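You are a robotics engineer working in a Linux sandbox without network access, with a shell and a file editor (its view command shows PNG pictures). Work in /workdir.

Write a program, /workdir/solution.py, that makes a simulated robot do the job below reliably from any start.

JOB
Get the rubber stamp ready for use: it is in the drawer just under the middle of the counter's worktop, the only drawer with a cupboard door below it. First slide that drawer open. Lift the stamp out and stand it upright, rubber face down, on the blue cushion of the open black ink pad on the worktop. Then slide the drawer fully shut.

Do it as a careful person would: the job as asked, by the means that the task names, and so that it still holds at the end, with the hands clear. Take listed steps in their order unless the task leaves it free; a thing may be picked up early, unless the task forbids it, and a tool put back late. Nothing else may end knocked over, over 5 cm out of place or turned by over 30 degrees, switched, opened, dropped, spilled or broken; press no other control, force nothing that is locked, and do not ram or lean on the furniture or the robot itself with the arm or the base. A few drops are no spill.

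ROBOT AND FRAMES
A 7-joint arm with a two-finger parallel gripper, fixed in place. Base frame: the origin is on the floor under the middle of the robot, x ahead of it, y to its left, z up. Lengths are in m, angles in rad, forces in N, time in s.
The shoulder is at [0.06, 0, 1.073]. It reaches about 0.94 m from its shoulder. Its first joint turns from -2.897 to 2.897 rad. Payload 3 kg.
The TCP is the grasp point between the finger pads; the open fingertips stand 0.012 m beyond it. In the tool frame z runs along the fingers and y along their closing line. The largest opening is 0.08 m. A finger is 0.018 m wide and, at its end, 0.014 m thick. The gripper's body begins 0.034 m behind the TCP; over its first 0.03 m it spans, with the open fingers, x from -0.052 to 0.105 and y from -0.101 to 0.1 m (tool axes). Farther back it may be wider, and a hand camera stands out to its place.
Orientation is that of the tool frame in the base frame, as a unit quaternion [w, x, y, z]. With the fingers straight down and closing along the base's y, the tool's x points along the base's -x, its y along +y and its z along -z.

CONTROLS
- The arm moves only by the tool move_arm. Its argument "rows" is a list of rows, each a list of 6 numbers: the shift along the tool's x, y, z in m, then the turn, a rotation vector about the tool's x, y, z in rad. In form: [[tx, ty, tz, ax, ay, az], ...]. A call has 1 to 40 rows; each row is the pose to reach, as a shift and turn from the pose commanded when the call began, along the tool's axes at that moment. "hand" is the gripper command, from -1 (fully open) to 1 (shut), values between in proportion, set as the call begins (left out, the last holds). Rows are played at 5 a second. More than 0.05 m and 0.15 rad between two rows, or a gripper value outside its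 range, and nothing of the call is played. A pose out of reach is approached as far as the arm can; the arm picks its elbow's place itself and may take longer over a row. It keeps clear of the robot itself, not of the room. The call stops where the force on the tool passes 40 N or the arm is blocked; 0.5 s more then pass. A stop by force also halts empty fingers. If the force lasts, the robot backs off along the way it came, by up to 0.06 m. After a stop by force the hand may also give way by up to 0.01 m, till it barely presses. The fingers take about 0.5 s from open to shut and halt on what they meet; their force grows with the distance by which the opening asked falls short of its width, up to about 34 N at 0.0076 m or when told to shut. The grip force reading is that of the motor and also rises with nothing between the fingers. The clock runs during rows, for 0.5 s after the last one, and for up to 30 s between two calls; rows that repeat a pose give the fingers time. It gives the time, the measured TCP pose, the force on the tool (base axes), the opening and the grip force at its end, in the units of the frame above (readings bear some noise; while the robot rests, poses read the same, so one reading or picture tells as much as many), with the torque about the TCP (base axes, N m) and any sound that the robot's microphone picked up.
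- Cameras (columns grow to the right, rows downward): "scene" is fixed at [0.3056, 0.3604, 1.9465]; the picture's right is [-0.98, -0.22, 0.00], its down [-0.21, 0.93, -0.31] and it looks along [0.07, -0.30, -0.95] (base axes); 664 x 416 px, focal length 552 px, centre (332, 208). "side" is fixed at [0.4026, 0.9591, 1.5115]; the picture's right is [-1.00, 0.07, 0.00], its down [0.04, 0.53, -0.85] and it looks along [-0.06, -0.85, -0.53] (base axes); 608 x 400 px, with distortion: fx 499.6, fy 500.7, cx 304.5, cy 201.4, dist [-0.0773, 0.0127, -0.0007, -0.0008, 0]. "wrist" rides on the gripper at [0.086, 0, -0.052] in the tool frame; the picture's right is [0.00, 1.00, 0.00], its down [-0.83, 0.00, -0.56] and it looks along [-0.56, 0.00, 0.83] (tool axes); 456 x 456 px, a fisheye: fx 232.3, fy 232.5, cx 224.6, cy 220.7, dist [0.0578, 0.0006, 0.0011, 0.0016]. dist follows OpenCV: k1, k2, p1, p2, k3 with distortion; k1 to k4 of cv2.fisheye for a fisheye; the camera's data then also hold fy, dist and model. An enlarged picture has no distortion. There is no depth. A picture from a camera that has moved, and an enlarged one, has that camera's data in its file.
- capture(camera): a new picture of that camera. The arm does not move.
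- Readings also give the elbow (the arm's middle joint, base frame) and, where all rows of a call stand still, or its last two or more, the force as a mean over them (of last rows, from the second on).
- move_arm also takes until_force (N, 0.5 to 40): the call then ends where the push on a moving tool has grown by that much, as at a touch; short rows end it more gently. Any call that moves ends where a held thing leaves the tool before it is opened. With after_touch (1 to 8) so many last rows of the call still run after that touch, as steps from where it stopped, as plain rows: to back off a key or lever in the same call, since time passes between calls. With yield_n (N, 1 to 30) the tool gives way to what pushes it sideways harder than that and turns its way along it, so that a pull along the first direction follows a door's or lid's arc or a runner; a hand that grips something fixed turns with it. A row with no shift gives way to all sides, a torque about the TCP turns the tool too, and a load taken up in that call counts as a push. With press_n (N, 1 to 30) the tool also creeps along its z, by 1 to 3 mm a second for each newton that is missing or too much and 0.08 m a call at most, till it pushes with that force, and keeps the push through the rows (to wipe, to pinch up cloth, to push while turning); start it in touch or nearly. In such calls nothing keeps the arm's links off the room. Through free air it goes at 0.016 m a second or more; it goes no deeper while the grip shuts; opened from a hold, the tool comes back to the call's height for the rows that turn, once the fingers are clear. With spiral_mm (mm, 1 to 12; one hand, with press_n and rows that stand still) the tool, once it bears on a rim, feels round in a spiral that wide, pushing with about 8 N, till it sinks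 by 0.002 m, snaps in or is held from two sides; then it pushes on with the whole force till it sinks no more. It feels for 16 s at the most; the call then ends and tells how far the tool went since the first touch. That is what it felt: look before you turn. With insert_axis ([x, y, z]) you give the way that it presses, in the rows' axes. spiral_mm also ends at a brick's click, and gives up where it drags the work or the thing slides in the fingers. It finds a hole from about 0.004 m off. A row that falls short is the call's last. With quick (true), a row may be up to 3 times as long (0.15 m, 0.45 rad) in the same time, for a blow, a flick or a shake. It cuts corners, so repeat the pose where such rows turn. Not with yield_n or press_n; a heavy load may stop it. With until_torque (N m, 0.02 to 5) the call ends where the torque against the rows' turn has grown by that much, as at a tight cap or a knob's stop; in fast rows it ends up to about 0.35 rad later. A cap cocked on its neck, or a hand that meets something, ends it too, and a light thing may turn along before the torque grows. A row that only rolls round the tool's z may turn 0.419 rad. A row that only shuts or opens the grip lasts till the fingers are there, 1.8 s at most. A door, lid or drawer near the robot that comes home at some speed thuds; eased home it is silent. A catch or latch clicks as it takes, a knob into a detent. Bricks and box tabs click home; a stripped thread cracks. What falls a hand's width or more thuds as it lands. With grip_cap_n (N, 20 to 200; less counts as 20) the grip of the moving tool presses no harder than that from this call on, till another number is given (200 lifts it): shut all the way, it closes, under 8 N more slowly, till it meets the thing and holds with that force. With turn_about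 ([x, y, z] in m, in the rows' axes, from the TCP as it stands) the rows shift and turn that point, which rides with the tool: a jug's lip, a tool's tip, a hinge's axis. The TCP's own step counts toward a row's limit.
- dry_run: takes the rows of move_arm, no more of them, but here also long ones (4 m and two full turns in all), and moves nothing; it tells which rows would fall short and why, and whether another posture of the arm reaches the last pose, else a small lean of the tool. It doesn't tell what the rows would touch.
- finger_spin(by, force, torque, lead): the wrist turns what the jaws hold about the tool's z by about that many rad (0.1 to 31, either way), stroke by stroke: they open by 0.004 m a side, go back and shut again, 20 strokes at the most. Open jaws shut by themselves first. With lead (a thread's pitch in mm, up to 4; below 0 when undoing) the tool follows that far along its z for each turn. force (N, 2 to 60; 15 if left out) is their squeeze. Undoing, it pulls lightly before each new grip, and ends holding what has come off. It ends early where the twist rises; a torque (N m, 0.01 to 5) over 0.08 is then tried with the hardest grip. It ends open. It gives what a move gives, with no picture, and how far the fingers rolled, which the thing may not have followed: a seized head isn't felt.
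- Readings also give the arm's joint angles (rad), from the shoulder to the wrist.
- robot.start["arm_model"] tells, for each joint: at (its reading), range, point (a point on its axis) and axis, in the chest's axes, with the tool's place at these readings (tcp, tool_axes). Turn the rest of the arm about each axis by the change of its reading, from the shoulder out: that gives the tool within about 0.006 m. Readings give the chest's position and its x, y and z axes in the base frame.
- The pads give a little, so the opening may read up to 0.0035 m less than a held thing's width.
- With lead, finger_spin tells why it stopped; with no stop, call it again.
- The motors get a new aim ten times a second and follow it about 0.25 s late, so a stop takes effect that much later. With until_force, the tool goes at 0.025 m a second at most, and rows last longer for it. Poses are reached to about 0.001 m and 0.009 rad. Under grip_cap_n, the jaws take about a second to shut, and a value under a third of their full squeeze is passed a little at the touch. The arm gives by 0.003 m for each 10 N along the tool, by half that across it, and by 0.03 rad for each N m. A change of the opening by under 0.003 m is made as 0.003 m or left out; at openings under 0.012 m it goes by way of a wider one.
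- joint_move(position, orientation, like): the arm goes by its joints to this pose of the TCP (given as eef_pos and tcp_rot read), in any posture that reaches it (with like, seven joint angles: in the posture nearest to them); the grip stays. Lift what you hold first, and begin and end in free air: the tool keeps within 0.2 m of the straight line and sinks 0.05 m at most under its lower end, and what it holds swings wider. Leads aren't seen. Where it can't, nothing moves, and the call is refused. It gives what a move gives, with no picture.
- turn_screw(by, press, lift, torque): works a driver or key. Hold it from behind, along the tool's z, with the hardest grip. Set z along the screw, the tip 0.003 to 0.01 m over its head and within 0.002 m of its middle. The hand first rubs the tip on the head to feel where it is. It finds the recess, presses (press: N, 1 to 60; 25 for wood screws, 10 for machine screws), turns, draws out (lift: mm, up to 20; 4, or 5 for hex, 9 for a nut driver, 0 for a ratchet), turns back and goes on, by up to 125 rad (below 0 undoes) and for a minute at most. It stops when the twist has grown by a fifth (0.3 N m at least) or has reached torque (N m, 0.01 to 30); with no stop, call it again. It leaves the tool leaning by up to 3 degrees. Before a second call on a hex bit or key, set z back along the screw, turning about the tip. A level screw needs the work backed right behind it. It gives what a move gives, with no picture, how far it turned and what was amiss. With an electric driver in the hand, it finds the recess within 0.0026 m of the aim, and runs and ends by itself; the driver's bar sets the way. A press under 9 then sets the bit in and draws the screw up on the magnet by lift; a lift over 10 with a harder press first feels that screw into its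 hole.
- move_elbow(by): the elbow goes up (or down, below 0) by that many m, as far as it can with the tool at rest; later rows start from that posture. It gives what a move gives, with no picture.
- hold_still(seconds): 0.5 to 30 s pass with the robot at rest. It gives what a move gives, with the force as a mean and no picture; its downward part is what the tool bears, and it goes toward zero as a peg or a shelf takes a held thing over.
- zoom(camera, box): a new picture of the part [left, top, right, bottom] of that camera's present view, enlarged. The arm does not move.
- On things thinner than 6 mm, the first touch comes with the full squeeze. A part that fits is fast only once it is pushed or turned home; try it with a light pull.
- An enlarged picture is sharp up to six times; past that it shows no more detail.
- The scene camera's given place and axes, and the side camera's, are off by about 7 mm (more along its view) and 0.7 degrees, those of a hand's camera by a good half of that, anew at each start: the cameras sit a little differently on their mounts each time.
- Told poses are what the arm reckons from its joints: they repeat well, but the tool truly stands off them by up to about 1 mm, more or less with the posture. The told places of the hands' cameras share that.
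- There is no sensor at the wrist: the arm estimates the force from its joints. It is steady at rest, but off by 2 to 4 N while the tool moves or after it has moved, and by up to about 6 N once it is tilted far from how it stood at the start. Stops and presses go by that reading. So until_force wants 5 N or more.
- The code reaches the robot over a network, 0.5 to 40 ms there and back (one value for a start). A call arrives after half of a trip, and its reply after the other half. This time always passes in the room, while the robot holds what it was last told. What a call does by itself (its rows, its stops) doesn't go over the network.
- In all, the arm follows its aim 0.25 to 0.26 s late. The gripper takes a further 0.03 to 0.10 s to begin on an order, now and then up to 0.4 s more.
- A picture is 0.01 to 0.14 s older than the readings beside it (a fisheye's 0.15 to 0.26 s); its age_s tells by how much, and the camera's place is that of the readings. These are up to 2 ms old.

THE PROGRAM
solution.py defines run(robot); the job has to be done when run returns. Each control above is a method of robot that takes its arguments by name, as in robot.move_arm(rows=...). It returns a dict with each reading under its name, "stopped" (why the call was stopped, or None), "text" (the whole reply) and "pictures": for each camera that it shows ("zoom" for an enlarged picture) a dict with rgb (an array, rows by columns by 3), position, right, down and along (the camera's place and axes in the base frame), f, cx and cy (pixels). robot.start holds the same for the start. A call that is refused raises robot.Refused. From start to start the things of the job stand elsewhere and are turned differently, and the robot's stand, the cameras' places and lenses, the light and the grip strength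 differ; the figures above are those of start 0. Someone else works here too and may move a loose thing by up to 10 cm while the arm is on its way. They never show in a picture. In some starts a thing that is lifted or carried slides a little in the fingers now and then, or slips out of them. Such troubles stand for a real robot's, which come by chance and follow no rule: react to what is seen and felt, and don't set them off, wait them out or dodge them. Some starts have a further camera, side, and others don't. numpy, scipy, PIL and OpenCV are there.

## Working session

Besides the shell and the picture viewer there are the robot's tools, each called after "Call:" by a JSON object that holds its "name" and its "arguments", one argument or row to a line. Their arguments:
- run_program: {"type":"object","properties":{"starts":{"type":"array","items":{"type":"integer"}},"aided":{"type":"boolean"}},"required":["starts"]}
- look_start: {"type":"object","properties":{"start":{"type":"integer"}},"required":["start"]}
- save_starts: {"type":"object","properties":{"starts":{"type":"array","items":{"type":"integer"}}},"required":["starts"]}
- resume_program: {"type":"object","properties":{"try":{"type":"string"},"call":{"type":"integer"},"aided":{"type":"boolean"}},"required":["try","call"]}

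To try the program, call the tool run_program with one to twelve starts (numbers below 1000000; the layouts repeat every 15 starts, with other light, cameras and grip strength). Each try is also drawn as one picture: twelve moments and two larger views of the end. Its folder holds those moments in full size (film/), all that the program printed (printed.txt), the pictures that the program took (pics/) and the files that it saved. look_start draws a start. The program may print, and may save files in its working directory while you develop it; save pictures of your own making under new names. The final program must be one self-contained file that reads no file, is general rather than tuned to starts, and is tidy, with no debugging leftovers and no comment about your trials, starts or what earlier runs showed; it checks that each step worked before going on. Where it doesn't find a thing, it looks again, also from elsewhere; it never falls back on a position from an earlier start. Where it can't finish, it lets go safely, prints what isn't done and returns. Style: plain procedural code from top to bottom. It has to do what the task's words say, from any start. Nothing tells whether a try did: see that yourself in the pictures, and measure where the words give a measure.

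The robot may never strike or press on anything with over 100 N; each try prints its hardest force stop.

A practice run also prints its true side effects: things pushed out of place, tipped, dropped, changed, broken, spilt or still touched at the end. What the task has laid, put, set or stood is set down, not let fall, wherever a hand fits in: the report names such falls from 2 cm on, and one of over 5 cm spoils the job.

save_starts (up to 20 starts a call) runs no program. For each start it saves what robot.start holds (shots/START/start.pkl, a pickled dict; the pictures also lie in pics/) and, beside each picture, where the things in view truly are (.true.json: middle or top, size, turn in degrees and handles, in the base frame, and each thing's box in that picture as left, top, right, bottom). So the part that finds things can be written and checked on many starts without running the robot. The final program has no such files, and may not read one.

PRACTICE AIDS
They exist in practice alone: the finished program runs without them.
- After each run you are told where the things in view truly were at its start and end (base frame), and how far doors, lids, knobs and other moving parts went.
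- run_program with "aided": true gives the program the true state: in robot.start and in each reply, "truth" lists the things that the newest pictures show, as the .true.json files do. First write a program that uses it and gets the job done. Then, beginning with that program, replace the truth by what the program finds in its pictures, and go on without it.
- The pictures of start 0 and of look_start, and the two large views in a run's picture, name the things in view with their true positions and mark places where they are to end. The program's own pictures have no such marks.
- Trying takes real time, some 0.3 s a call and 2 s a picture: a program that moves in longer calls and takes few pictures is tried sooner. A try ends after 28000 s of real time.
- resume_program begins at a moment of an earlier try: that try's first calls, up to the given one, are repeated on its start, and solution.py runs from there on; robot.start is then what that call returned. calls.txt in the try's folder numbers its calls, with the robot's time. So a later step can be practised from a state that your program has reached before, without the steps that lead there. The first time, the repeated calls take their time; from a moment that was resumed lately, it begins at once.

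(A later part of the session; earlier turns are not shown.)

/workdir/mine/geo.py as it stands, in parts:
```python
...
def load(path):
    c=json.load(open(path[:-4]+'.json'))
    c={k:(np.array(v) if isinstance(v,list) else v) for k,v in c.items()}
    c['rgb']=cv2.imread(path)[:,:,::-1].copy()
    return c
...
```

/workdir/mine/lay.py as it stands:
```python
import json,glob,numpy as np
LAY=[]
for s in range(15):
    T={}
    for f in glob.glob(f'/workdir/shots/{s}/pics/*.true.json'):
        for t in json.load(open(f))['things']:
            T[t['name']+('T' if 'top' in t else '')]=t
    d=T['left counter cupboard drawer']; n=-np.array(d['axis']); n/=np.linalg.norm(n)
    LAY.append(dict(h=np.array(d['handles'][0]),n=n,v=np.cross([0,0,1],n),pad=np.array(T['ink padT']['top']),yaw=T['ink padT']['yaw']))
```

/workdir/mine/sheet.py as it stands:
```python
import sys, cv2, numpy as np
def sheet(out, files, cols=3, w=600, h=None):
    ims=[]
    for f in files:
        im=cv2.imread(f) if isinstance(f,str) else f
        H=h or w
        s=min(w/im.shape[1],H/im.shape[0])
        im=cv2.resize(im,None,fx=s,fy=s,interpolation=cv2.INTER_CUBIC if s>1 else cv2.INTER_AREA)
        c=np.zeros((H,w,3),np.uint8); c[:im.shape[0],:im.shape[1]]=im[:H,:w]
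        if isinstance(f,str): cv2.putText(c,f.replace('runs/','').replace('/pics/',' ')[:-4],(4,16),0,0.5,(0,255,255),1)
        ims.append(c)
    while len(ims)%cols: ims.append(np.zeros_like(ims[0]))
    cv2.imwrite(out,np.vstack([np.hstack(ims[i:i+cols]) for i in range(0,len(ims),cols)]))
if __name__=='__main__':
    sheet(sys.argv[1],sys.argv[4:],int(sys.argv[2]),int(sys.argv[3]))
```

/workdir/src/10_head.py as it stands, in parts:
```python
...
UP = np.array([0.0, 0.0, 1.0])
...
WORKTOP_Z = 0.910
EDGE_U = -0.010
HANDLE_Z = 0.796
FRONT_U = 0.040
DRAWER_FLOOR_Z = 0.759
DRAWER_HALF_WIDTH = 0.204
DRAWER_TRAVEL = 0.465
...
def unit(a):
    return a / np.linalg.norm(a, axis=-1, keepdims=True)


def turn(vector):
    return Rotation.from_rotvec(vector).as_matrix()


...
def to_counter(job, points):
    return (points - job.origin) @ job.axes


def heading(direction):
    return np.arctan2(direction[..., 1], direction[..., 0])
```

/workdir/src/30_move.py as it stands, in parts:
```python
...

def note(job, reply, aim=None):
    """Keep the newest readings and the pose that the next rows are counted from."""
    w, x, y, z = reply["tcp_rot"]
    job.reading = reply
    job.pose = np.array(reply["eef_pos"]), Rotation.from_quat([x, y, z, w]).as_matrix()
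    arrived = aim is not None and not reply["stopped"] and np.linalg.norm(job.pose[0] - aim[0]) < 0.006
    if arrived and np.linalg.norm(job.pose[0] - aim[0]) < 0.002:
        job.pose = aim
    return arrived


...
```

View /workdir/mine/a.png

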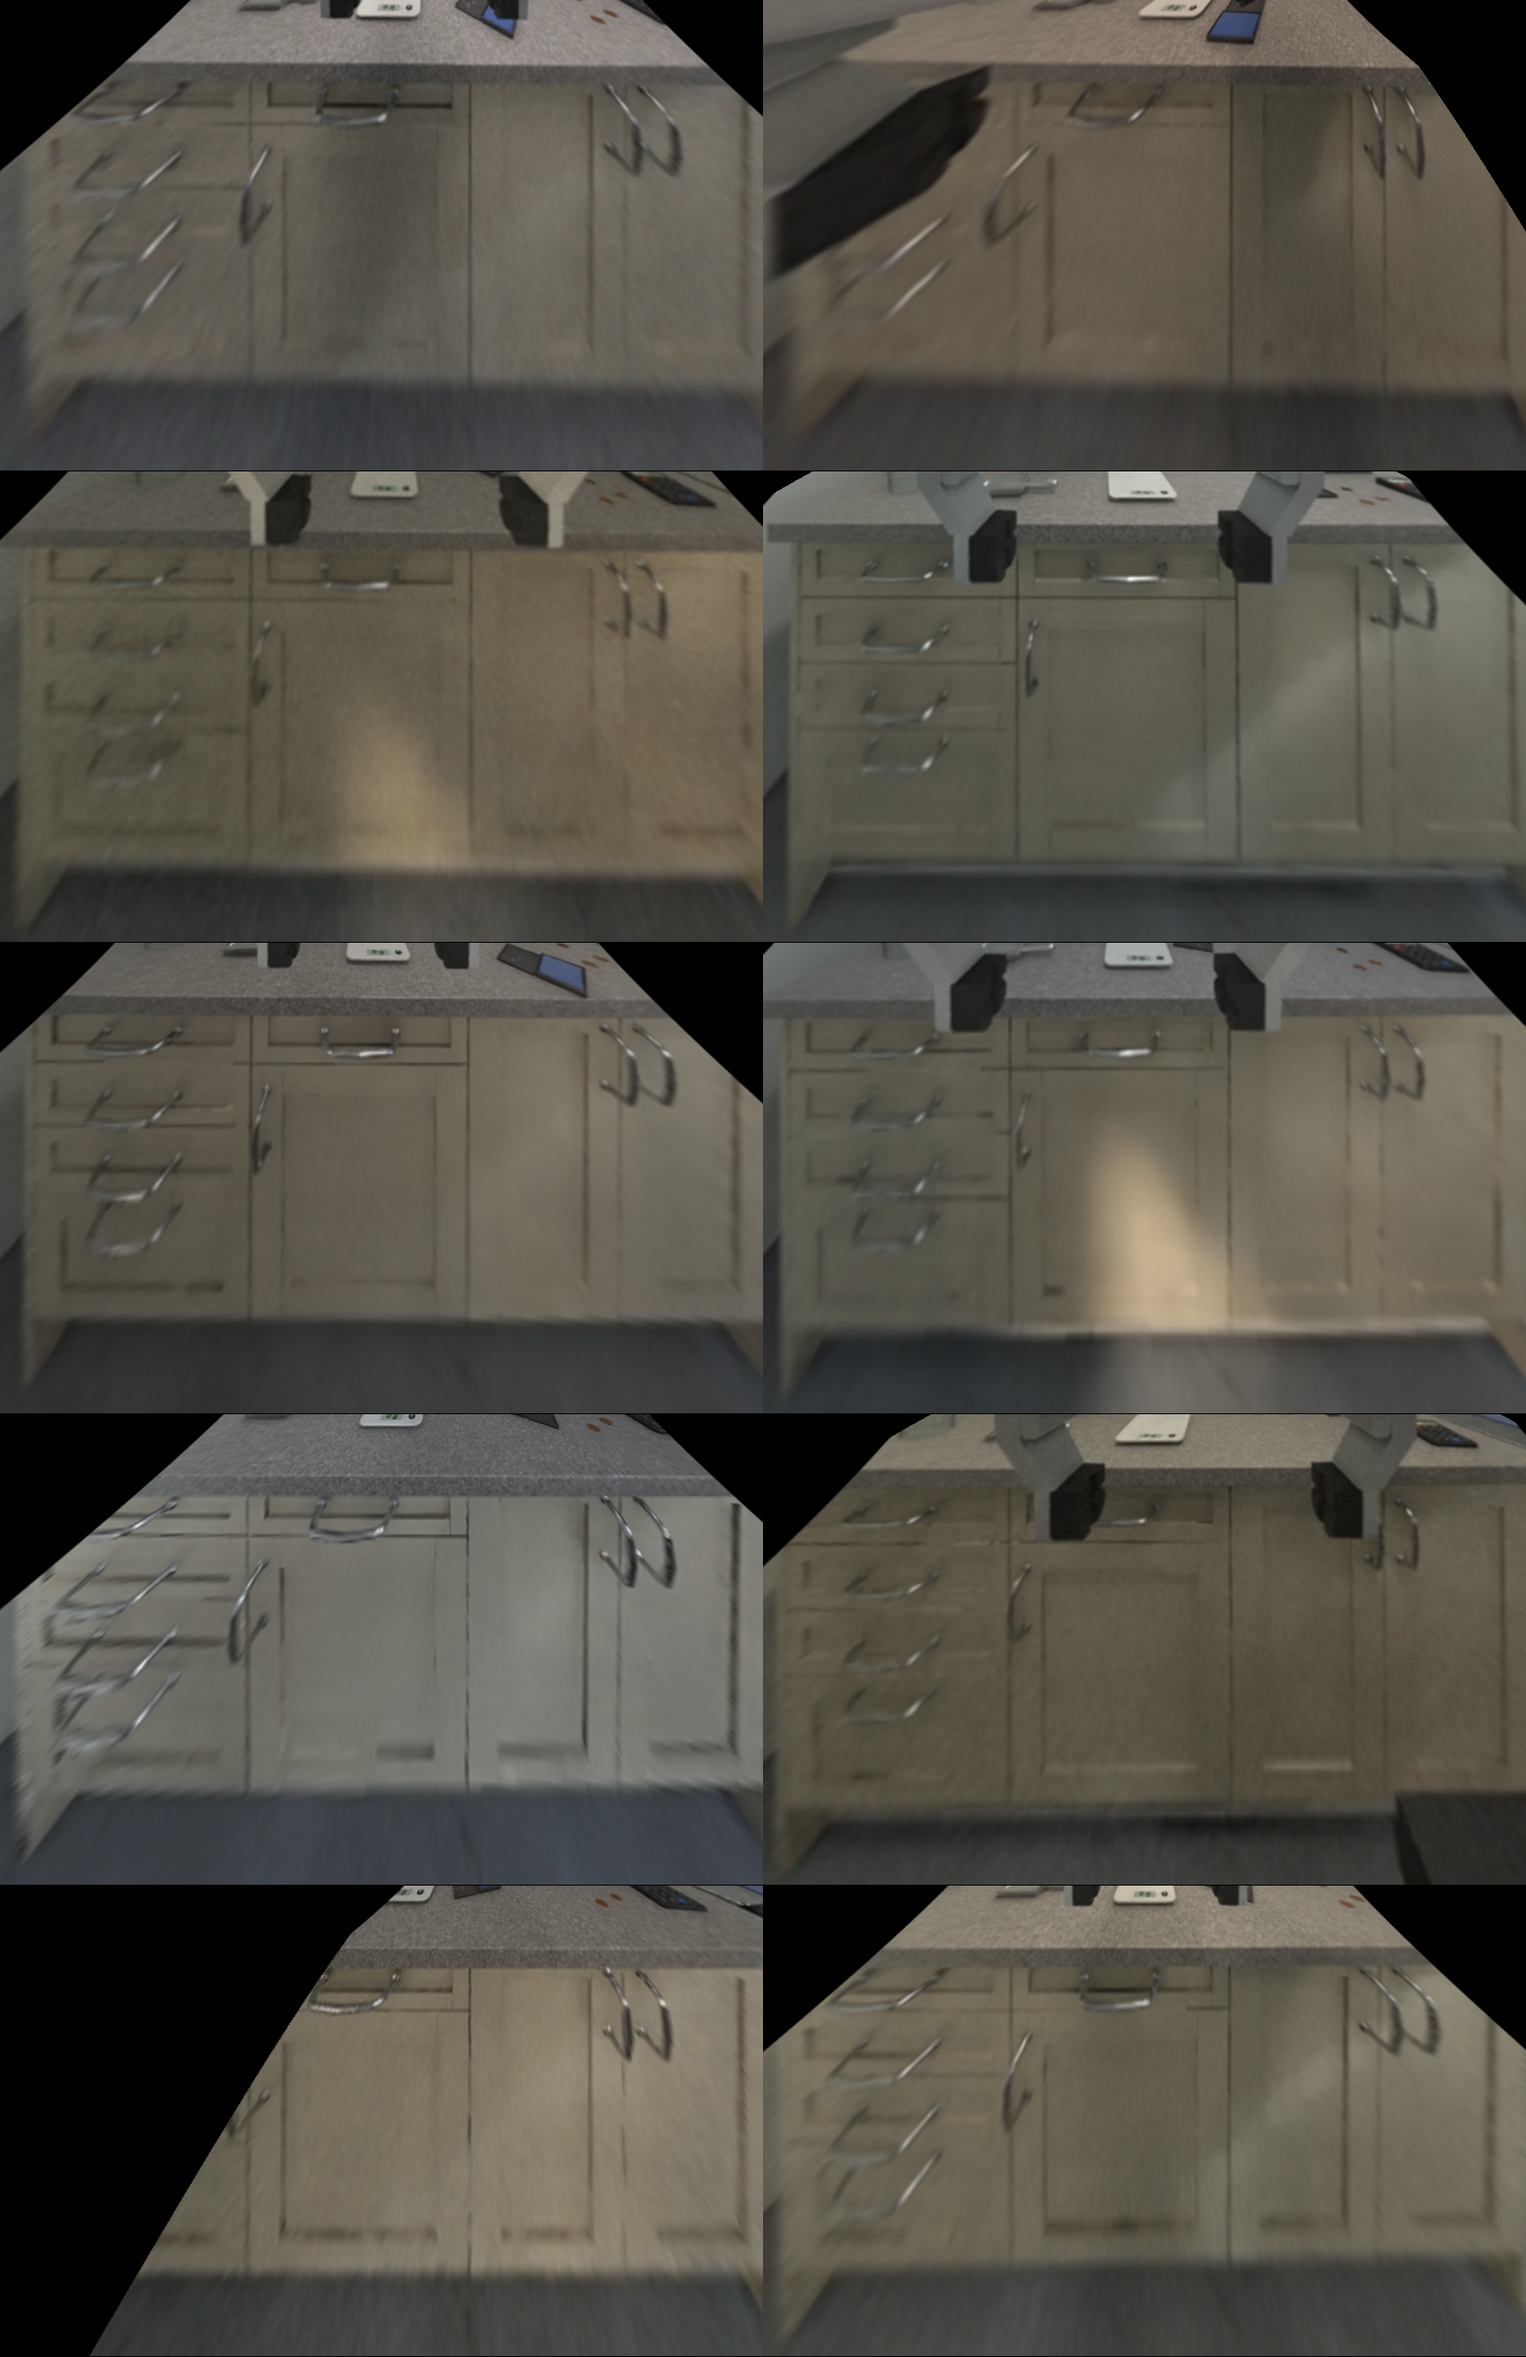

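```bash
cd /workdir && cat > src/40_see.py <<'E'
# ---------------------------------------------------------------- pictures

def project(picture, points):
    """Columns and rows of points in a picture; those that it cannot show come out negative."""
    x, y, z = np.moveaxis((points - picture["position"]) @ picture["axes"], -1, 0)
    k = picture.get("dist", np.zeros(5))
    if picture.get("model") == "fisheye":
        radius = np.hypot(x, y) + 1e-9
        angle = np.arctan2(radius, z)
        scale, shown = angle * np.polyval([*k[3::-1], 1], angle ** 2) / radius, angle < 1.0
    else:
        shown = np.hypot(x, y) < 1.5 * z
        z = np.where(shown, z, 1)
        scale = np.polyval([k[4], k[1], k[0], 1], (x * x + y * y) / z ** 2) / z
    columns = picture["cx"] + picture["f"] * x * scale
    rows = picture["cy"] + picture.get("fy", picture["f"]) * y * scale
    return np.where(shown, columns, -9).astype(np.float32), np.where(shown, rows, -9).astype(np.float32)


def rays(picture, columns, rows):
    """Directions, in base axes, in which the pixels look."""
    lens = np.array([[picture["f"], 0, picture["cx"]], [0, picture.get("fy", picture["f"]), picture["cy"]], [0, 0, 1]])
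    undistort = cv2.fisheye.undistortPoints if picture.get("model") == "fisheye" else cv2.undistortPoints
    pixels = np.column_stack([np.ravel(columns), np.ravel(rows)]).astype(float)
    flat = undistort(pixels[:, None], lens, np.array(picture.get("dist", np.zeros(5)), float))[:, 0]
    return unit(np.column_stack([flat, np.ones(len(flat))]) @ picture["axes"].T)


def on_level(picture, columns, rows, z):
    directions = rays(picture, columns, rows)
    return picture["position"] + directions * (z - picture["position"][2]) / np.minimum(directions[:, 2:], -0.05)


def sample(picture, image, points):
    """Values of an image at a grid of points in the room; NaN where the picture doesn't show them."""
    return cv2.remap(image, *project(picture, points), cv2.INTER_LINEAR, borderValue=(np.nan,) * 4)


def grid(origin, first, second, first_steps, second_steps):
    return origin + first_steps[:, None, None] * first + second_steps[None, :, None] * second


def prepare(job, picture, on_hand):
    """The picture with its camera's axes, and with the logarithm of its colours where the room shows."""
    picture = dict(picture, axes=np.column_stack([picture["right"], picture["down"], picture["along"]]))
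    picture["log"] = np.log(picture["rgb"].astype(np.float32) + 6)
    if on_hand:
        place, rot = measured_pose(job)
        picture["position"] = picture["position"] + rot @ job.camera_shift
        rows, columns = np.indices(picture["rgb"].shape[:2])
        directions = rays(picture, columns, rows)
        eye, in_tool = (picture["position"] - place) @ rot, directions @ rot
        _, y, z = (eye + in_tool * (0.009 - eye[0]) / np.minimum(in_tool[:, :1], -1e-3)).T
        margin = 0.003 if job.camera_shift.any() else 0.012
        outward = np.abs(y) - job.reading["finger_gap"] / 2
        fingers = (z < 0.021 + margin) & (outward > -0.009 - margin) & (outward < 0.016 + margin + np.maximum(-z, 0))
        hidden = fingers | (z < -0.028 + margin) | (directions @ picture["along"] < np.cos(1.0))
        picture["log"][hidden.reshape(rows.shape)] = np.nan
    return picture


def look(job, camera="wrist"):
    return prepare(job, job.robot.capture(camera=camera)["pictures"][camera], camera == "wrist")


def brightness(picture):
    return picture["log"].mean(2)


def yellowness(picture):
    return picture["log"] @ np.float32([0.4, 0.6, -1])


# ---------------------------------------------------------------- finding the counter

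def find_counter(job, pictures, headings, distances):
    """Heading and distance of the worktop's edge, from the long level lines of the counter's front."""
    step = distances[1] - distances[0]
    along = np.arange(-0.9, 0.9, 0.015)
    votes = np.zeros((len(headings), len(distances)))
    for picture in pictures:
        bright, yellow = (cv2.GaussianBlur(image, (3, 3), 0) for image in (brightness(picture), yellowness(picture)))
        lines = [(EDGE_U, WORKTOP_Z, bright / 0.1), (EDGE_U, 0.87, -yellow / 0.04), (FRONT_U, PLINTH_Z, yellow / 0.08)]
        for (u, z, image), (i, angle) in product(lines, enumerate(headings)):
            inward, left = turn(angle * UP).T[:2]
            strip = sample(picture, image, grid((u - EDGE_U) * inward + z * UP, inward, left, distances, along))
            rise = ndimage.gaussian_filter1d(strip, 1.2, axis=0, order=1, truncate=2.5) * 3
            votes[i] += np.nansum(np.tanh(rise), 1)
    i, j = np.unravel_index(votes.argmax(), votes.shape)
    return headings[i], distances[j], votes
E
python3 - <<'E'
s=open('/workdir/src/30_move.py').read()
s=s.replace('''    w, x, y, z = reply["tcp_rot"]
    job.reading = reply
    job.pose = np.array(reply["eef_pos"]), Rotation.from_quat([x, y, z, w]).as_matrix()
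''','''    job.reading = reply
    job.pose = measured_pose(job)
''')
s=s.replace('''def note(job, reply, aim=None):''','''def measured_pose(job):
    w, x, y, z = job.reading["tcp_rot"]
    return np.array(job.reading["eef_pos"]), Rotation.from_quat([x, y, z, w]).as_matrix()


def note(job, reply, aim=None):''')
open('/workdir/src/30_move.py','w').write(s)
s=open('/workdir/src/10_head.py').read()
s=s.replace("FRONT_U = 0.040\n","FRONT_U = 0.040\nPLINTH_Z = 0.115\n")
open('/workdir/src/10_head.py','w').write(s)
E
cat > mine/common.py <<'E'
import sys,time,pickle,glob,json; sys.path.insert(0,'/workdir/mine')
from lay import LAY
from sheet import sheet
import geo
for f in sorted(glob.glob('/workdir/src/*.py')): exec(open(f).read())
np.set_printoptions(precision=3,suppress=True,linewidth=200)
def log(*a): pass
def startjob(i):
    st=pickle.load(open(f'/workdir/shots/{i}/start.pkl','rb'))
    job=SimpleNamespace(robot=SimpleNamespace(start=st),camera_shift=np.zeros(3),opening=0.0,bar_z=HANDLE_Z)
    job.shoulder=np.array([.06,0,1.073]); note(job,st); return job
def truecounter(job,i):
    L=LAY[i%15]; job.origin=L['h']*[1,1,0]; job.axes=np.column_stack([L['n'],L['v'],UP])
E
cat > mine/t_edge.py <<'E'
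exec(open('mine/common.py').read())
for i in range(60):
    job=startjob(i); P=job.robot.start['pictures']; L=LAY[i%15]
    pics=[prepare(job,P[k],k=='wrist') for k in ('scene','wrist')]
    H=np.radians(np.arange(-180,180,1.5)); D=np.arange(0.2,1.0,0.008)
    t=time.time(); a,d,V=find_counter(job,pics,H,D)
    ta=heading(L['n']); td=L['h']@L['n']+EDGE_U
    far=(np.abs(H-ta)>0.15)[:,None]|(np.abs(D-td)>0.05)[None]
    print(i,'%.1f %.0f  best %.0f other %.0f  %.1fs'%(np.degrees(a-ta),1000*(d-td),V.max(),V[far].max(),time.time()-t), end=' | ' if i%3<2 else '\n')
E
python3 mine/t_edge.py
```

```text
0 0.0 6  best 326 other 71  0.8s | 1 0.0 12  best 207 other 73  0.9s | 2 0.0 4  best 284 other 114  0.8s
3 0.0 8  best 407 other 149  0.8s | 4 0.0 12  best 218 other 90  0.8s | 5 0.0 6  best 222 other 77  0.8s
6 0.0 14  best 224 other 80  0.8s | 7 1.5 10  best 322 other 119  0.8s | 8 0.0 24  best 362 other 133  0.9s
9 0.0 4  best 123 other 63  0.9s | 10 -1.5 18  best 335 other 153  0.9s | 11 0.0 12  best 353 other 145  0.9s
12 0.0 14  best 301 other 123  0.9s | 13 0.0 -4  best 209 other 54  1.0s | 14 0.0 20  best 197 other 97  0.9s
15 0.0 6  best 359 other 92  0.9s | 16 0.0 4  best 188 other 55  0.8s | 17 0.0 20  best 406 other 220  0.8s
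18 0.0 16  best 365 other 144  0.8s | 19 0.0 20  best 119 other 83  0.8s | 20 0.0 -2  best 208 other 76  0.9s
21 0.0 6  best 423 other 99  0.9s | 22 0.0 10  best 305 other 92  0.9s | 23 0.0 8  best 306 other 67  0.9s
24 0.0 4  best 260 other 67  0.8s | 25 0.0 10  best 313 other 127  0.9s | 26 0.0 -12  best 326 other 86  0.8s
27 0.0 6  best 200 other 70  0.8s | 28 0.0 12  best 265 other 79  0.8s | 29 0.0 12  best 236 other 126  0.8s
30 0.0 22  best 263 other 62  0.8s | 31 0.0 20  best 262 other 119  0.8s | 32 0.0 -4  best 153 other 65  0.9s
33 0.0 8  best 293 other 85  0.9s | 34 0.0 20  best 200 other 68  1.0s | 35 0.0 22  best 233 other 117  0.9s
36 0.0 22  best 304 other 92  0.9s | 37 1.5 18  best 267 other 76  0.9s | 38 -1.5 24  best 207 other 115  0.9s
39 0.0 12  best 265 other 98  0.8s | 40 0.0 10  best 296 other 134  0.8s | 41 0.0 12  best 310 other 89  0.8s
42 0.0 -2  best 178 other 60  0.7s | 43 -1.5 36  best 207 other 183  0.7s | 44 0.0 12  best 347 other 130  0.8s
45 0.0 14  best 340 other 110  0.8s | 46 0.0 12  best 213 other 55  0.8s | 47 0.0 12  best 301 other 87  0.8s
48 0.0 16  best 266 other 83  0.8s | 49 0.0 20  best 196 other 91  0.8s | 50 1.5 22  best 207 other 80  0.8s
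51 0.0 14  best 349 other 89  0.8s | 52 0.0 18  best 262 other 84  0.8s | 53 0.0 0  best 190 other 46  0.8s
54 0.0 20  best 220 other 73  0.8s | 55 0.0 10  best 365 other 110  0.8s | 56 0.0 12  best 329 other 115  0.8s
57 1.5 14  best 181 other 125  0.8s | 58 0.0 -4  best 207 other 74  0.8s | 59 0.0 12  best 292 other 144  0.8s
```

```bash
cd /workdir && cat > mine/t_prof.py <<'E'
exec(open('mine/common.py').read())
from collections import defaultdict
R=defaultdict(list)
for i in range(60):
    job=startjob(i); truecounter(job,i); P=job.robot.start['pictures']
    for k in ('wrist','side','scene'):
        p=prepare(job,P[k],k=='wrist'); cam=to_counter(job,p['position'])
        if cam[0]>-0.1 and k!='scene': continue
        for name,z,img,sg in (('top',.91,brightness(p),1),('low',.87,yellowness(p),-1),('pl',.15,yellowness(p),1)):
            D=np.arange(-0.03,0.03,0.001)+(0.04 if name=='pl' else -0.01)
            s=sample(p,img,grid(job.origin+z*UP,job.axes[:,0],job.axes[:,1],D,np.arange(-.6,.6,.005)))
            r=np.nansum(np.tanh(sg*ndimage.gaussian_filter1d(s,2,axis=0,order=1)/0.02),1)
            if r.max()>25: R[k,name].append((D[r.argmax()],(cam[0]-D.mean())/(cam[2]-z)))
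for k,v in R.items():
    v=np.array(v); A=np.polyfit(v[:,1],v[:,0],1); print(k,len(v),'mean %.4f sd %.4f'%(v[:,0].mean(),v[:,0].std()),'slope',v[:,1].mean().round(2),'fit',A.round(4))
E
python3 mine/t_prof.py
```

```text
('wrist', 'top') 56 mean -0.0045 sd 0.0064 slope -1.1 fit [0.006 0.002]
('wrist', 'low') 45 mean -0.0002 sd 0.0047 slope -0.83 fit [0.009 0.008]
('wrist', 'pl') 56 mean 0.0333 sd 0.0063 slope -0.35 fit [0.017 0.039]
('side', 'top') 53 mean -0.0021 sd 0.0092 slope -0.64 fit [ 0.001 -0.001]
('side', 'low') 53 mean 0.0017 sd 0.0072 slope -0.61 fit [0.002 0.003]
('side', 'pl') 50 mean 0.0367 sd 0.0111 slope -0.32 fit [0.01 0.04]
('scene', 'top') 60 mean -0.0021 sd 0.0115 slope -0.17 fit [-0.007 -0.003]
('scene', 'low') 46 mean 0.0030 sd 0.0081 slope -0.2 fit [-0.004  0.002]
('scene', 'pl') 56 mean 0.0389 sd 0.0119 slope -0.13 fit [-0.027  0.035]
```

```bash
cd /workdir && sed -i 's/^EDGE_U = -0.010/EDGE_U = -0.002/; s/^PLINTH_Z = 0.115/PLINTH_Z = 0.155/' src/10_head.py && ls runs/013_start0/pics | head -30; python3 - <<'E'
import sys,glob; sys.path.insert(0,'mine')
from sheet import sheet; import cv2, numpy as np
ims=[]
for s in (0,2,5,7):
    f=sorted(glob.glob(f'runs/013_start{s}/pics/*wrist.png'))
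    im=cv2.imread(f[2]); ims.append(np.hstack([im[250:370,60:170],im[250:370,280:390]]))
sheet('mine/a.png',ims,2,770,420)
E
```

```text
000_scene.json
000_scene.png
000_side.json
000_side.png
000_wrist.json
000_wrist.png
021_wrist.json
021_wrist.png
022_scene.json
022_scene.png
028_wrist.json
028_wrist.png
032_wrist.json
032_wrist.png
036_wrist.json
036_wrist.png
040_wrist.json
040_wrist.png
044_wrist.json
044_wrist.png
046_wrist.json
046_wrist.png
049_wrist.json
049_wrist.png
053_wrist.json
053_wrist.png
```

View /workdir/mine/a.png

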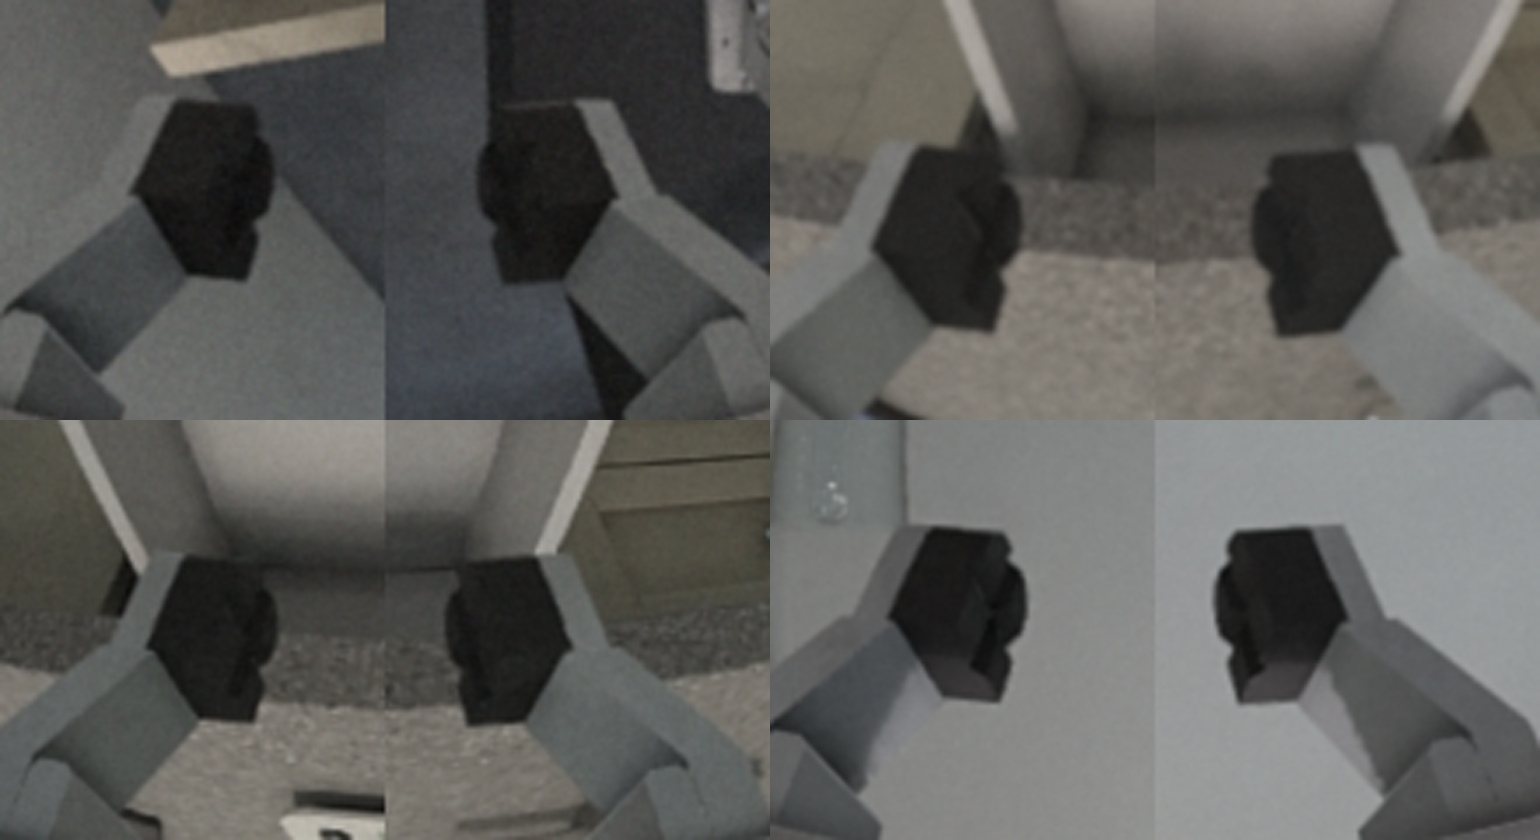

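```bash
cd /workdir && cat > mine/t_cal.py <<'E'
exec(open('mine/common.py').read())
def outline(gap,T=0.0105,zt=0.012,zb=-0.007,xh=0.009):
    corners=np.array([(xh,0.003,zt),(xh,T,zt),(xh,T,zb),(-xh,T,zb),(-xh,0.003,zb)])+[0,gap/2,0]
    pts=np.concatenate([np.linspace(a,b,14)[2:-2] for a,b in zip(corners,corners[1:])])
    outward=np.repeat([(0,0,1),(0,1,0),(0,1,0),(-1,0,0)],10,0)*0.0008
    both=np.array([pts+outward,pts-outward])
    return np.concatenate([both,both*[1,-1,1]],1)
def fit(job,pic,model):
    place,rot=measured_pose(job)
    light=cv2.GaussianBlur(np.log(pic['rgb'].mean(2,dtype=np.float32)+6),(0,0),0.8)
    def score(shifts):
        out,ins=[sample(pic,light,place+(m[None]-shifts[:,None])@rot.T) for m in model]
        return np.tanh((out-ins)/0.6).mean(1)
    best=np.zeros(3)
    for step,n in ((0.001,13),(0.00025,4)):
        S=best+step*np.array(list(product(range(-n,n+1),repeat=3))); sc=score(S); best=S[sc.argmax()]
    return best,sc.max()
J=[startjob(i) for i in range(60)]; P=[prepare(j,j.robot.start['pictures']['wrist'],False) for j in J]
for kw in ({},dict(T=0.011),dict(T=0.012),dict(T=.011,zt=0.011),dict(T=.011,zb=-0.006),dict(T=.011,xh=0.008),dict(T=.011,zb=-0.008)):
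    t=time.time(); R=[fit(j,p,outline(j.reading['finger_gap'],**kw)) for j,p in zip(J,P)]
    D=np.array([r[0] for r in R]); S=np.array([r[1] for r in R])
    print(kw,'mean',1000*D.mean(0),'sd',1000*D.std(0),'max',1000*np.abs(D).max(0),'score %.3f min %.3f'%(S.mean(),S.min()),'%.2fs'%((time.time()-t)/60))
E
python3 mine/t_cal.py
```

```text
{} mean [ 3.471  0.642 -4.238] sd [3.198 2.745 3.576] max [12.   7.5 13. ] score 0.572 min 0.447 0.26s
{'T': 0.011} mean [ 4.271  0.671 -4.721] sd [3.146 2.775 3.637] max [13.   7.5 13.5] score 0.572 min 0.465 0.24s
{'T': 0.012} mean [ 5.954  0.675 -5.596] sd [3.182 2.852 3.65 ] max [14.    7.75 13.  ] score 0.563 min 0.430 0.26s
{'T': 0.011, 'zt': 0.011} mean [ 4.358  0.663 -4.775] sd [3.223 2.775 3.648] max [13.   7.5 13.5] score 0.585 min 0.500 0.26s
{'T': 0.011, 'zb': -0.006} mean [ 4.358  0.663 -3.775] sd [3.223 2.775 3.648] max [13.   7.5 12.5] score 0.585 min 0.500 0.26s
{'T': 0.011, 'xh': 0.008} mean [ 6.833  0.746 -5.192] sd [3.504 2.824 3.719] max [14.    7.75 13.75] score 0.527 min 0.465 0.24s
{'T': 0.011, 'zb': -0.008} mean [ 4.263  0.629 -5.742] sd [3.166 2.805 3.568] max [13.    7.5  12.75] score 0.560 min 0.407 0.26s
```

```bash
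cd /workdir && sed -i 's/^for kw in .*/for kw in (dict(T=.008,zt=0.011,zb=-.006),dict(T=.008,zt=0.012,zb=-.005),dict(T=.008,zt=0.012,zb=-.0045,xh=.0085),dict(T=.0075,zt=0.012,zb=-.005,xh=.0085),dict(T=.0085,zt=0.012,zb=-.005,xh=.0088),dict(T=.008,zt=0.012,zb=-.004)):/' mine/t_cal.py && python3 mine/t_cal.py
```

```text
{'T': 0.008, 'zt': 0.011, 'zb': -0.006} mean [-0.663  0.592 -1.142] sd [3.237 2.575 3.531] max [10.   7.   9.5] score 0.604 min 0.505 0.23s
{'T': 0.008, 'zt': 0.012, 'zb': -0.005} mean [-0.663  0.592 -0.142] sd [3.237 2.575 3.531] max [10.   7.   8.5] score 0.604 min 0.505 0.25s
{'T': 0.008, 'zt': 0.012, 'zb': -0.0045, 'xh': 0.0085} mean [-0.383  0.579  0.704] sd [3.253 2.606 3.578] max [11.5  7.   8.5] score 0.633 min 0.538 0.25s
{'T': 0.0075, 'zt': 0.012, 'zb': -0.005, 'xh': 0.0085} mean [-1.579  0.633  0.471] sd [3.39  2.593 3.476] max [9. 7. 8.] score 0.596 min 0.520 0.23s
{'T': 0.0085, 'zt': 0.012, 'zb': -0.005, 'xh': 0.0088} mean [ 0.208  0.742 -0.5  ] sd [3.239 2.663 3.448] max [8.5  7.25 8.75] score 0.604 min 0.509 0.22s
{'T': 0.008, 'zt': 0.012, 'zb': -0.004} mean [-0.183  0.646  1.058] sd [2.964 2.602 3.481] max [8.   7.   8.75] score 0.662 min 0.581 0.22s
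```

```bash
cd /workdir && sed -i 's/^for kw in .*/for kw in (dict(T=.008,zt=0.011,zb=-.004),dict(T=.008,zt=0.011,zb=-.0045),dict(T=.008,zt=0.011,zb=-.005),dict(T=.008,zt=0.011,zb=-.0045,xh=.0085),dict(T=.008,zt=0.011,zb=-.005,xh=.0085),dict(T=.008,zt=0.011,zb=-.005,xh=.008)):/' mine/t_cal.py && python3 mine/t_cal.py
```

```text
{'T': 0.008, 'zt': 0.011, 'zb': -0.004} mean [-0.429  0.658  0.975] sd [2.98  2.602 3.47 ] max [7.75 7.   8.5 ] score 0.788 min 0.678 0.22s
{'T': 0.008, 'zt': 0.011, 'zb': -0.0045} mean [-0.242  0.654  0.529] sd [2.986 2.593 3.461] max [8.   7.   8.25] score 0.734 min 0.635 0.24s
{'T': 0.008, 'zt': 0.011, 'zb': -0.005} mean [-0.183  0.646  0.058] sd [2.964 2.602 3.481] max [8. 7. 8.] score 0.662 min 0.581 0.24s
{'T': 0.008, 'zt': 0.011, 'zb': -0.0045, 'xh': 0.0085} mean [-0.671  0.654  0.717] sd [2.989 2.604 3.453] max [7.5  7.   8.25] score 0.764 min 0.649 0.28s
{'T': 0.008, 'zt': 0.011, 'zb': -0.005, 'xh': 0.0085} mean [-0.525  0.654  0.275] sd [2.977 2.606 3.465] max [7.5 7.  8. ] score 0.706 min 0.593 0.26s
{'T': 0.008, 'zt': 0.011, 'zb': -0.005, 'xh': 0.008} mean [-0.908  0.654  0.438] sd [3.03  2.592 3.432] max [7.25 7.   8.  ] score 0.715 min 0.610 0.24s
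```

```bash
cd /workdir && sed -i 's/^for kw in .*/for kw in (dict(T=.008,zt=0.010,zb=-.004),dict(T=.008,zt=0.010,zb=-.0045),dict(T=.008,zt=0.0095,zb=-.004),dict(T=.008,zt=0.010,zb=-.004,xh=.0085),dict(T=.008,zt=0.010,zb=-.0045,xh=.0085),dict(T=.008,zt=0.009,zb=-.004)):/' mine/t_cal.py && python3 mine/t_cal.py
```

```text
{'T': 0.008, 'zt': 0.01, 'zb': -0.004} mean [-0.867  0.625  0.892] sd [2.981 2.602 3.477] max [7.  7.  8.5] score 0.828 min 0.725 0.24s
{'T': 0.008, 'zt': 0.01, 'zb': -0.0045} mean [-0.671  0.633  0.429] sd [2.961 2.599 3.453] max [7.25 7.   8.  ] score 0.818 min 0.713 0.26s
{'T': 0.008, 'zt': 0.0095, 'zb': -0.004} mean [-1.113  0.617  0.879] sd [2.956 2.599 3.475] max [7.25 7.   8.5 ] score 0.819 min 0.715 0.25s
{'T': 0.008, 'zt': 0.01, 'zb': -0.004, 'xh': 0.0085} mean [-1.246  0.633  1.075] sd [2.921 2.596 3.442] max [7.5  7.   8.75] score 0.801 min 0.705 0.24s
{'T': 0.008, 'zt': 0.01, 'zb': -0.0045, 'xh': 0.0085} mean [-1.029  0.633  0.612] sd [2.984 2.602 3.446] max [7.25 7.   8.25] score 0.809 min 0.710 0.24s
{'T': 0.008, 'zt': 0.009, 'zb': -0.004} mean [-1.388  0.625  0.863] sd [2.979 2.599 3.461] max [7.75 7.   8.5 ] score 0.790 min 0.677 0.22s
```

```bash
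cd /workdir && python3 - <<'E'
s=open('src/40_see.py').read()
s=s.replace('''    """Values of an image at a grid of points in the room; NaN where the picture doesn't show them."""
    return cv2.remap(image, *project(picture, points), cv2.INTER_LINEAR, borderValue=(np.nan,) * 4)
''','''    """Values of an image at an array of points in the room; NaN where the picture doesn't show them."""
    pixels = project(picture, points.reshape(len(points), -1, 3))
    return cv2.remap(image, *pixels, cv2.INTER_LINEAR, borderValue=np.nan).reshape(points.shape[:-1])
''')
s=s.replace('''# ---------------------------------------------------------------- finding the counter
''','''def calibrate_wrist(job, picture):
    """Find how far the wrist camera sits off its given place, from the outline of the black pads."""
    corners = np.array([(9, 3, 10), (9, 8, 10), (9, 8, -4.3), (-9, 8, -4.3), (-9, 3, -4.3)]) / 1000
    corners[:, 1] += job.reading["finger_gap"] / 2
    edge = np.concatenate([np.linspace(a, b, 14)[2:-2] for a, b in zip(corners, corners[1:])])
    outward = 0.0008 * np.repeat([(0, 0, 1), (0, 1, 0), (0, 1, 0), (-1, 0, 0)], 10, 0)
    sides = [np.vstack([side, side * [1, -1, 1]]) for side in (edge + outward, edge - outward)]
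    place, rot = measured_pose(job)
    picture = prepare(job, picture, False)
    light = cv2.GaussianBlur(brightness(picture), (0, 0), 0.8)
    shift = np.zeros(3)
    for step, count in (0.001, 14), (0.00025, 4):
        shifts = shift + step * np.array(list(product(range(-count, count + 1), repeat=3)))
        outside, inside = (sample(picture, light, place + (side - shifts[:, None]) @ rot.T) for side in sides)
        fits = np.tanh((outside - inside) / 0.6).mean(1)
        shift = shifts[fits.argmax()]
    log("calib", shift, float(fits.max()))  #DBG
    if fits.max() > 0.6:
        job.camera_shift = shift


# ---------------------------------------------------------------- finding the counter
''')
s+='''

def find_handle(job, picture):
    """Where along the counter a top drawer's handle has no other drawer's below it, and how plainly."""
    rgb = cv2.GaussianBlur(picture["rgb"], (0, 0), 0.7)
    standing_out = np.log(rgb + np.float32(6)) - np.log(cv2.medianBlur(rgb, 21) + np.float32(6))
    chrome = np.abs(standing_out.mean(2)) + 3 * np.abs(standing_out @ np.float32([0.4, 0.6, -1]))
    chrome = np.tanh(cv2.dilate(chrome, np.ones((3, 3))) / 0.4) + 0 * brightness(picture)
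    bar = [(0.006 + 0.125 * abs(v), v, 0) for v in np.linspace(-0.075, 0.075, 15)]
    posts = [(u, v, 0) for u in np.linspace(0.016, 0.04, 4) for v in (-0.081, 0.081)]
    beyond = [(u, side * v, 0) for u, v, side in product((0.012, 0.03), np.linspace(0.105, 0.15, 4), (-1, 1))]
    vs, zs = np.arange(-0.9, 0.9, 0.003), np.r_[HANDLE_Z, np.arange(0.48, 0.7, 0.006)]
    middles = grid(job.origin, job.axes[:, 1], UP, vs, zs)[:, :, None]
    bar, posts, beyond = (sample(picture, chrome, middles + part @ job.axes.T).mean(2)
                          for part in map(np.array, (bar, posts, beyond)))
    handles = (bar + posts) / 2 - beyond
    merit = np.nan_to_num(handles[:, 0] - ndimage.maximum_filter1d(np.nan_to_num(handles[:, 1:]).max(1), 15))
    return vs[merit.argmax()], merit.max(), handles, vs
'''
open('src/40_see.py','w').write(s)
E
cat > mine/t_handle.py <<'E'
exec(open('mine/common.py').read())
ims=[]
for i in range(60):
    job=startjob(i); truecounter(job,i); P=job.robot.start['pictures']
    calibrate_wrist(job,P['wrist']); p=prepare(job,P['wrist'],True)
    v,m,H,vs=find_handle(job,p)
    near=np.abs(vs)<0.02; st=np.abs(vs-0.47)<0.03
    H=np.nan_to_num(H,nan=-1)
    print('%d v=%.3f m=%.2f top %.2f/%.2f stack %.2f/%.2f'%(i,v,m,H[near,0].max(),H[near,1:].max(),H[st,0].max(),H[st,1:].max()),end=' | ' if i%2==0 else '\n')
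E
python3 mine/t_handle.py
```

```text
0 v=-0.006 m=0.19 top 0.22/0.01 stack -1.00/0.45 | 1 v=-0.900 m=0.00 top -1.00/0.00 stack 0.16/0.52
2 v=-0.006 m=0.41 top 0.40/-0.02 stack -1.00/0.21 | 3 v=-0.006 m=0.34 top 0.34/-0.01 stack -1.00/0.30
4 v=-0.003 m=0.30 top 0.31/0.00 stack -1.00/-1.00 | 5 v=-0.003 m=0.40 top 0.39/-0.03 stack -1.00/0.31
6 v=-0.006 m=0.29 top 0.32/0.03 stack 0.57/0.51 | 7 v=-0.015 m=0.09 top 0.26/0.20 stack -1.00/-1.00
8 v=0.006 m=0.52 top 0.56/0.04 stack -1.00/0.43 | 9 v=-0.690 m=0.00 top -1.00/-0.02 stack -1.00/-1.00
10 v=0.003 m=0.11 top 0.23/0.11 stack -1.00/-1.00 | 11 v=-0.006 m=0.38 top 0.40/0.02 stack 0.47/0.39
12 v=-0.162 m=0.03 top -1.00/0.02 stack 0.38/0.49 | 13 v=-0.009 m=0.30 top 0.29/-0.00 stack -1.00/-1.00
14 v=-0.123 m=0.15 top -1.00/0.00 stack 0.30/0.40 | 15 v=0.000 m=0.31 top 0.32/0.00 stack -1.00/-0.04
16 v=0.000 m=0.40 top 0.40/-0.04 stack -1.00/-1.00 | 17 v=0.000 m=0.41 top 0.41/-0.01 stack -1.00/0.42
18 v=-0.006 m=0.39 top 0.40/0.01 stack 0.35/0.32 | 19 v=0.009 m=0.07 top 0.12/0.05 stack 0.04/0.07
20 v=-0.006 m=0.32 top 0.33/0.01 stack -1.00/0.41 | 21 v=-0.900 m=0.00 top -1.00/0.01 stack 0.36/0.48
22 v=-0.162 m=0.09 top -1.00/0.03 stack 0.35/0.48 | 23 v=-0.003 m=0.37 top 0.35/-0.02 stack -1.00/0.39
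24 v=-0.552 m=0.06 top -1.00/0.01 stack -1.00/0.25 | 25 v=-0.114 m=0.17 top -1.00/0.01 stack 0.35/0.48
26 v=-0.543 m=0.09 top -1.00/0.02 stack -1.00/0.44 | 27 v=-0.018 m=0.06 top 0.15/0.11 stack -1.00/-0.06
28 v=-0.117 m=0.23 top -1.00/-0.04 stack -1.00/-1.00 | 29 v=-0.003 m=0.09 top 0.26/0.17 stack -1.00/0.40
30 v=0.045 m=0.08 top -1.00/-0.00 stack -1.00/0.37 | 31 v=0.627 m=0.11 top -1.00/0.00 stack 0.38/0.51
32 v=-0.120 m=0.15 top -1.00/0.04 stack 0.37/0.39 | 33 v=-0.006 m=0.45 top 0.48/0.03 stack 0.37/0.48
34 v=0.000 m=0.37 top 0.46/0.09 stack 0.34/0.35 | 35 v=0.378 m=0.02 top -1.00/0.02 stack 0.39/0.49
36 v=-0.006 m=0.39 top 0.41/0.02 stack 0.44/0.44 | 37 v=-0.003 m=0.29 top 0.24/-0.05 stack -1.00/0.19
38 v=0.000 m=0.17 top 0.39/0.22 stack -1.00/-1.00 | 39 v=-0.162 m=0.11 top -1.00/0.01 stack -1.00/0.42
40 v=-0.003 m=0.27 top 0.24/-0.05 stack -1.00/0.34 | 41 v=0.006 m=0.35 top 0.36/0.01 stack 0.55/0.50
42 v=-0.510 m=0.03 top 0.03/0.10 stack -1.00/-1.00 | 43 v=0.159 m=0.07 top -1.00/-0.00 stack -1.00/0.19
44 v=-0.015 m=0.23 top 0.22/0.01 stack -1.00/0.07 | 45 v=-0.003 m=0.40 top 0.42/0.01 stack -1.00/0.44
46 v=-0.162 m=0.11 top -1.00/0.16 stack -1.00/-1.00 | 47 v=-0.036 m=0.20 top 0.20/0.06 stack -1.00/-1.00
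48 v=-0.006 m=0.36 top 0.37/0.03 stack -1.00/0.48 | 49 v=0.006 m=0.03 top 0.18/0.15 stack 0.09/0.28
50 v=-0.039 m=0.18 top 0.21/0.11 stack -1.00/-0.18 | 51 v=-0.003 m=0.30 top 0.27/-0.03 stack -1.00/0.32
52 v=-0.012 m=0.36 top 0.33/-0.03 stack -1.00/0.28 | 53 v=-0.129 m=0.16 top -1.00/-0.00 stack 0.41/0.40
54 v=-0.003 m=0.44 top 0.46/0.02 stack -1.00/-1.00 | 55 v=-0.009 m=0.38 top 0.39/0.01 stack 0.30/0.41
56 v=0.003 m=0.30 top 0.31/0.02 stack -1.00/0.41 | 57 v=-0.162 m=0.04 top -1.00/0.02 stack 0.46/0.47
58 v=-0.489 m=0.08 top -1.00/0.01 stack -1.00/0.36 | 59 v=-0.003 m=0.27 top 0.30/0.02 stack -1.00/0.35
```

```bash
cd /workdir && python3 - <<'E'
import sys,glob; sys.path.insert(0,'mine')
from sheet import sheet
fs=[]
for r,idx in (('013_start0',(1,3,5,6,9)),('013_start7',(1,3,5,6,9)),('012_start11',(1,2,3,5,9)),('013_start4',(1,2,3,6,9))):
    f=sorted(glob.glob(f'runs/{r}/pics/*wrist.png')); fs+=[f[i] for i in idx]
sheet('mine/a.png',fs,5,330,330)
E
```

```text
(no output)
```

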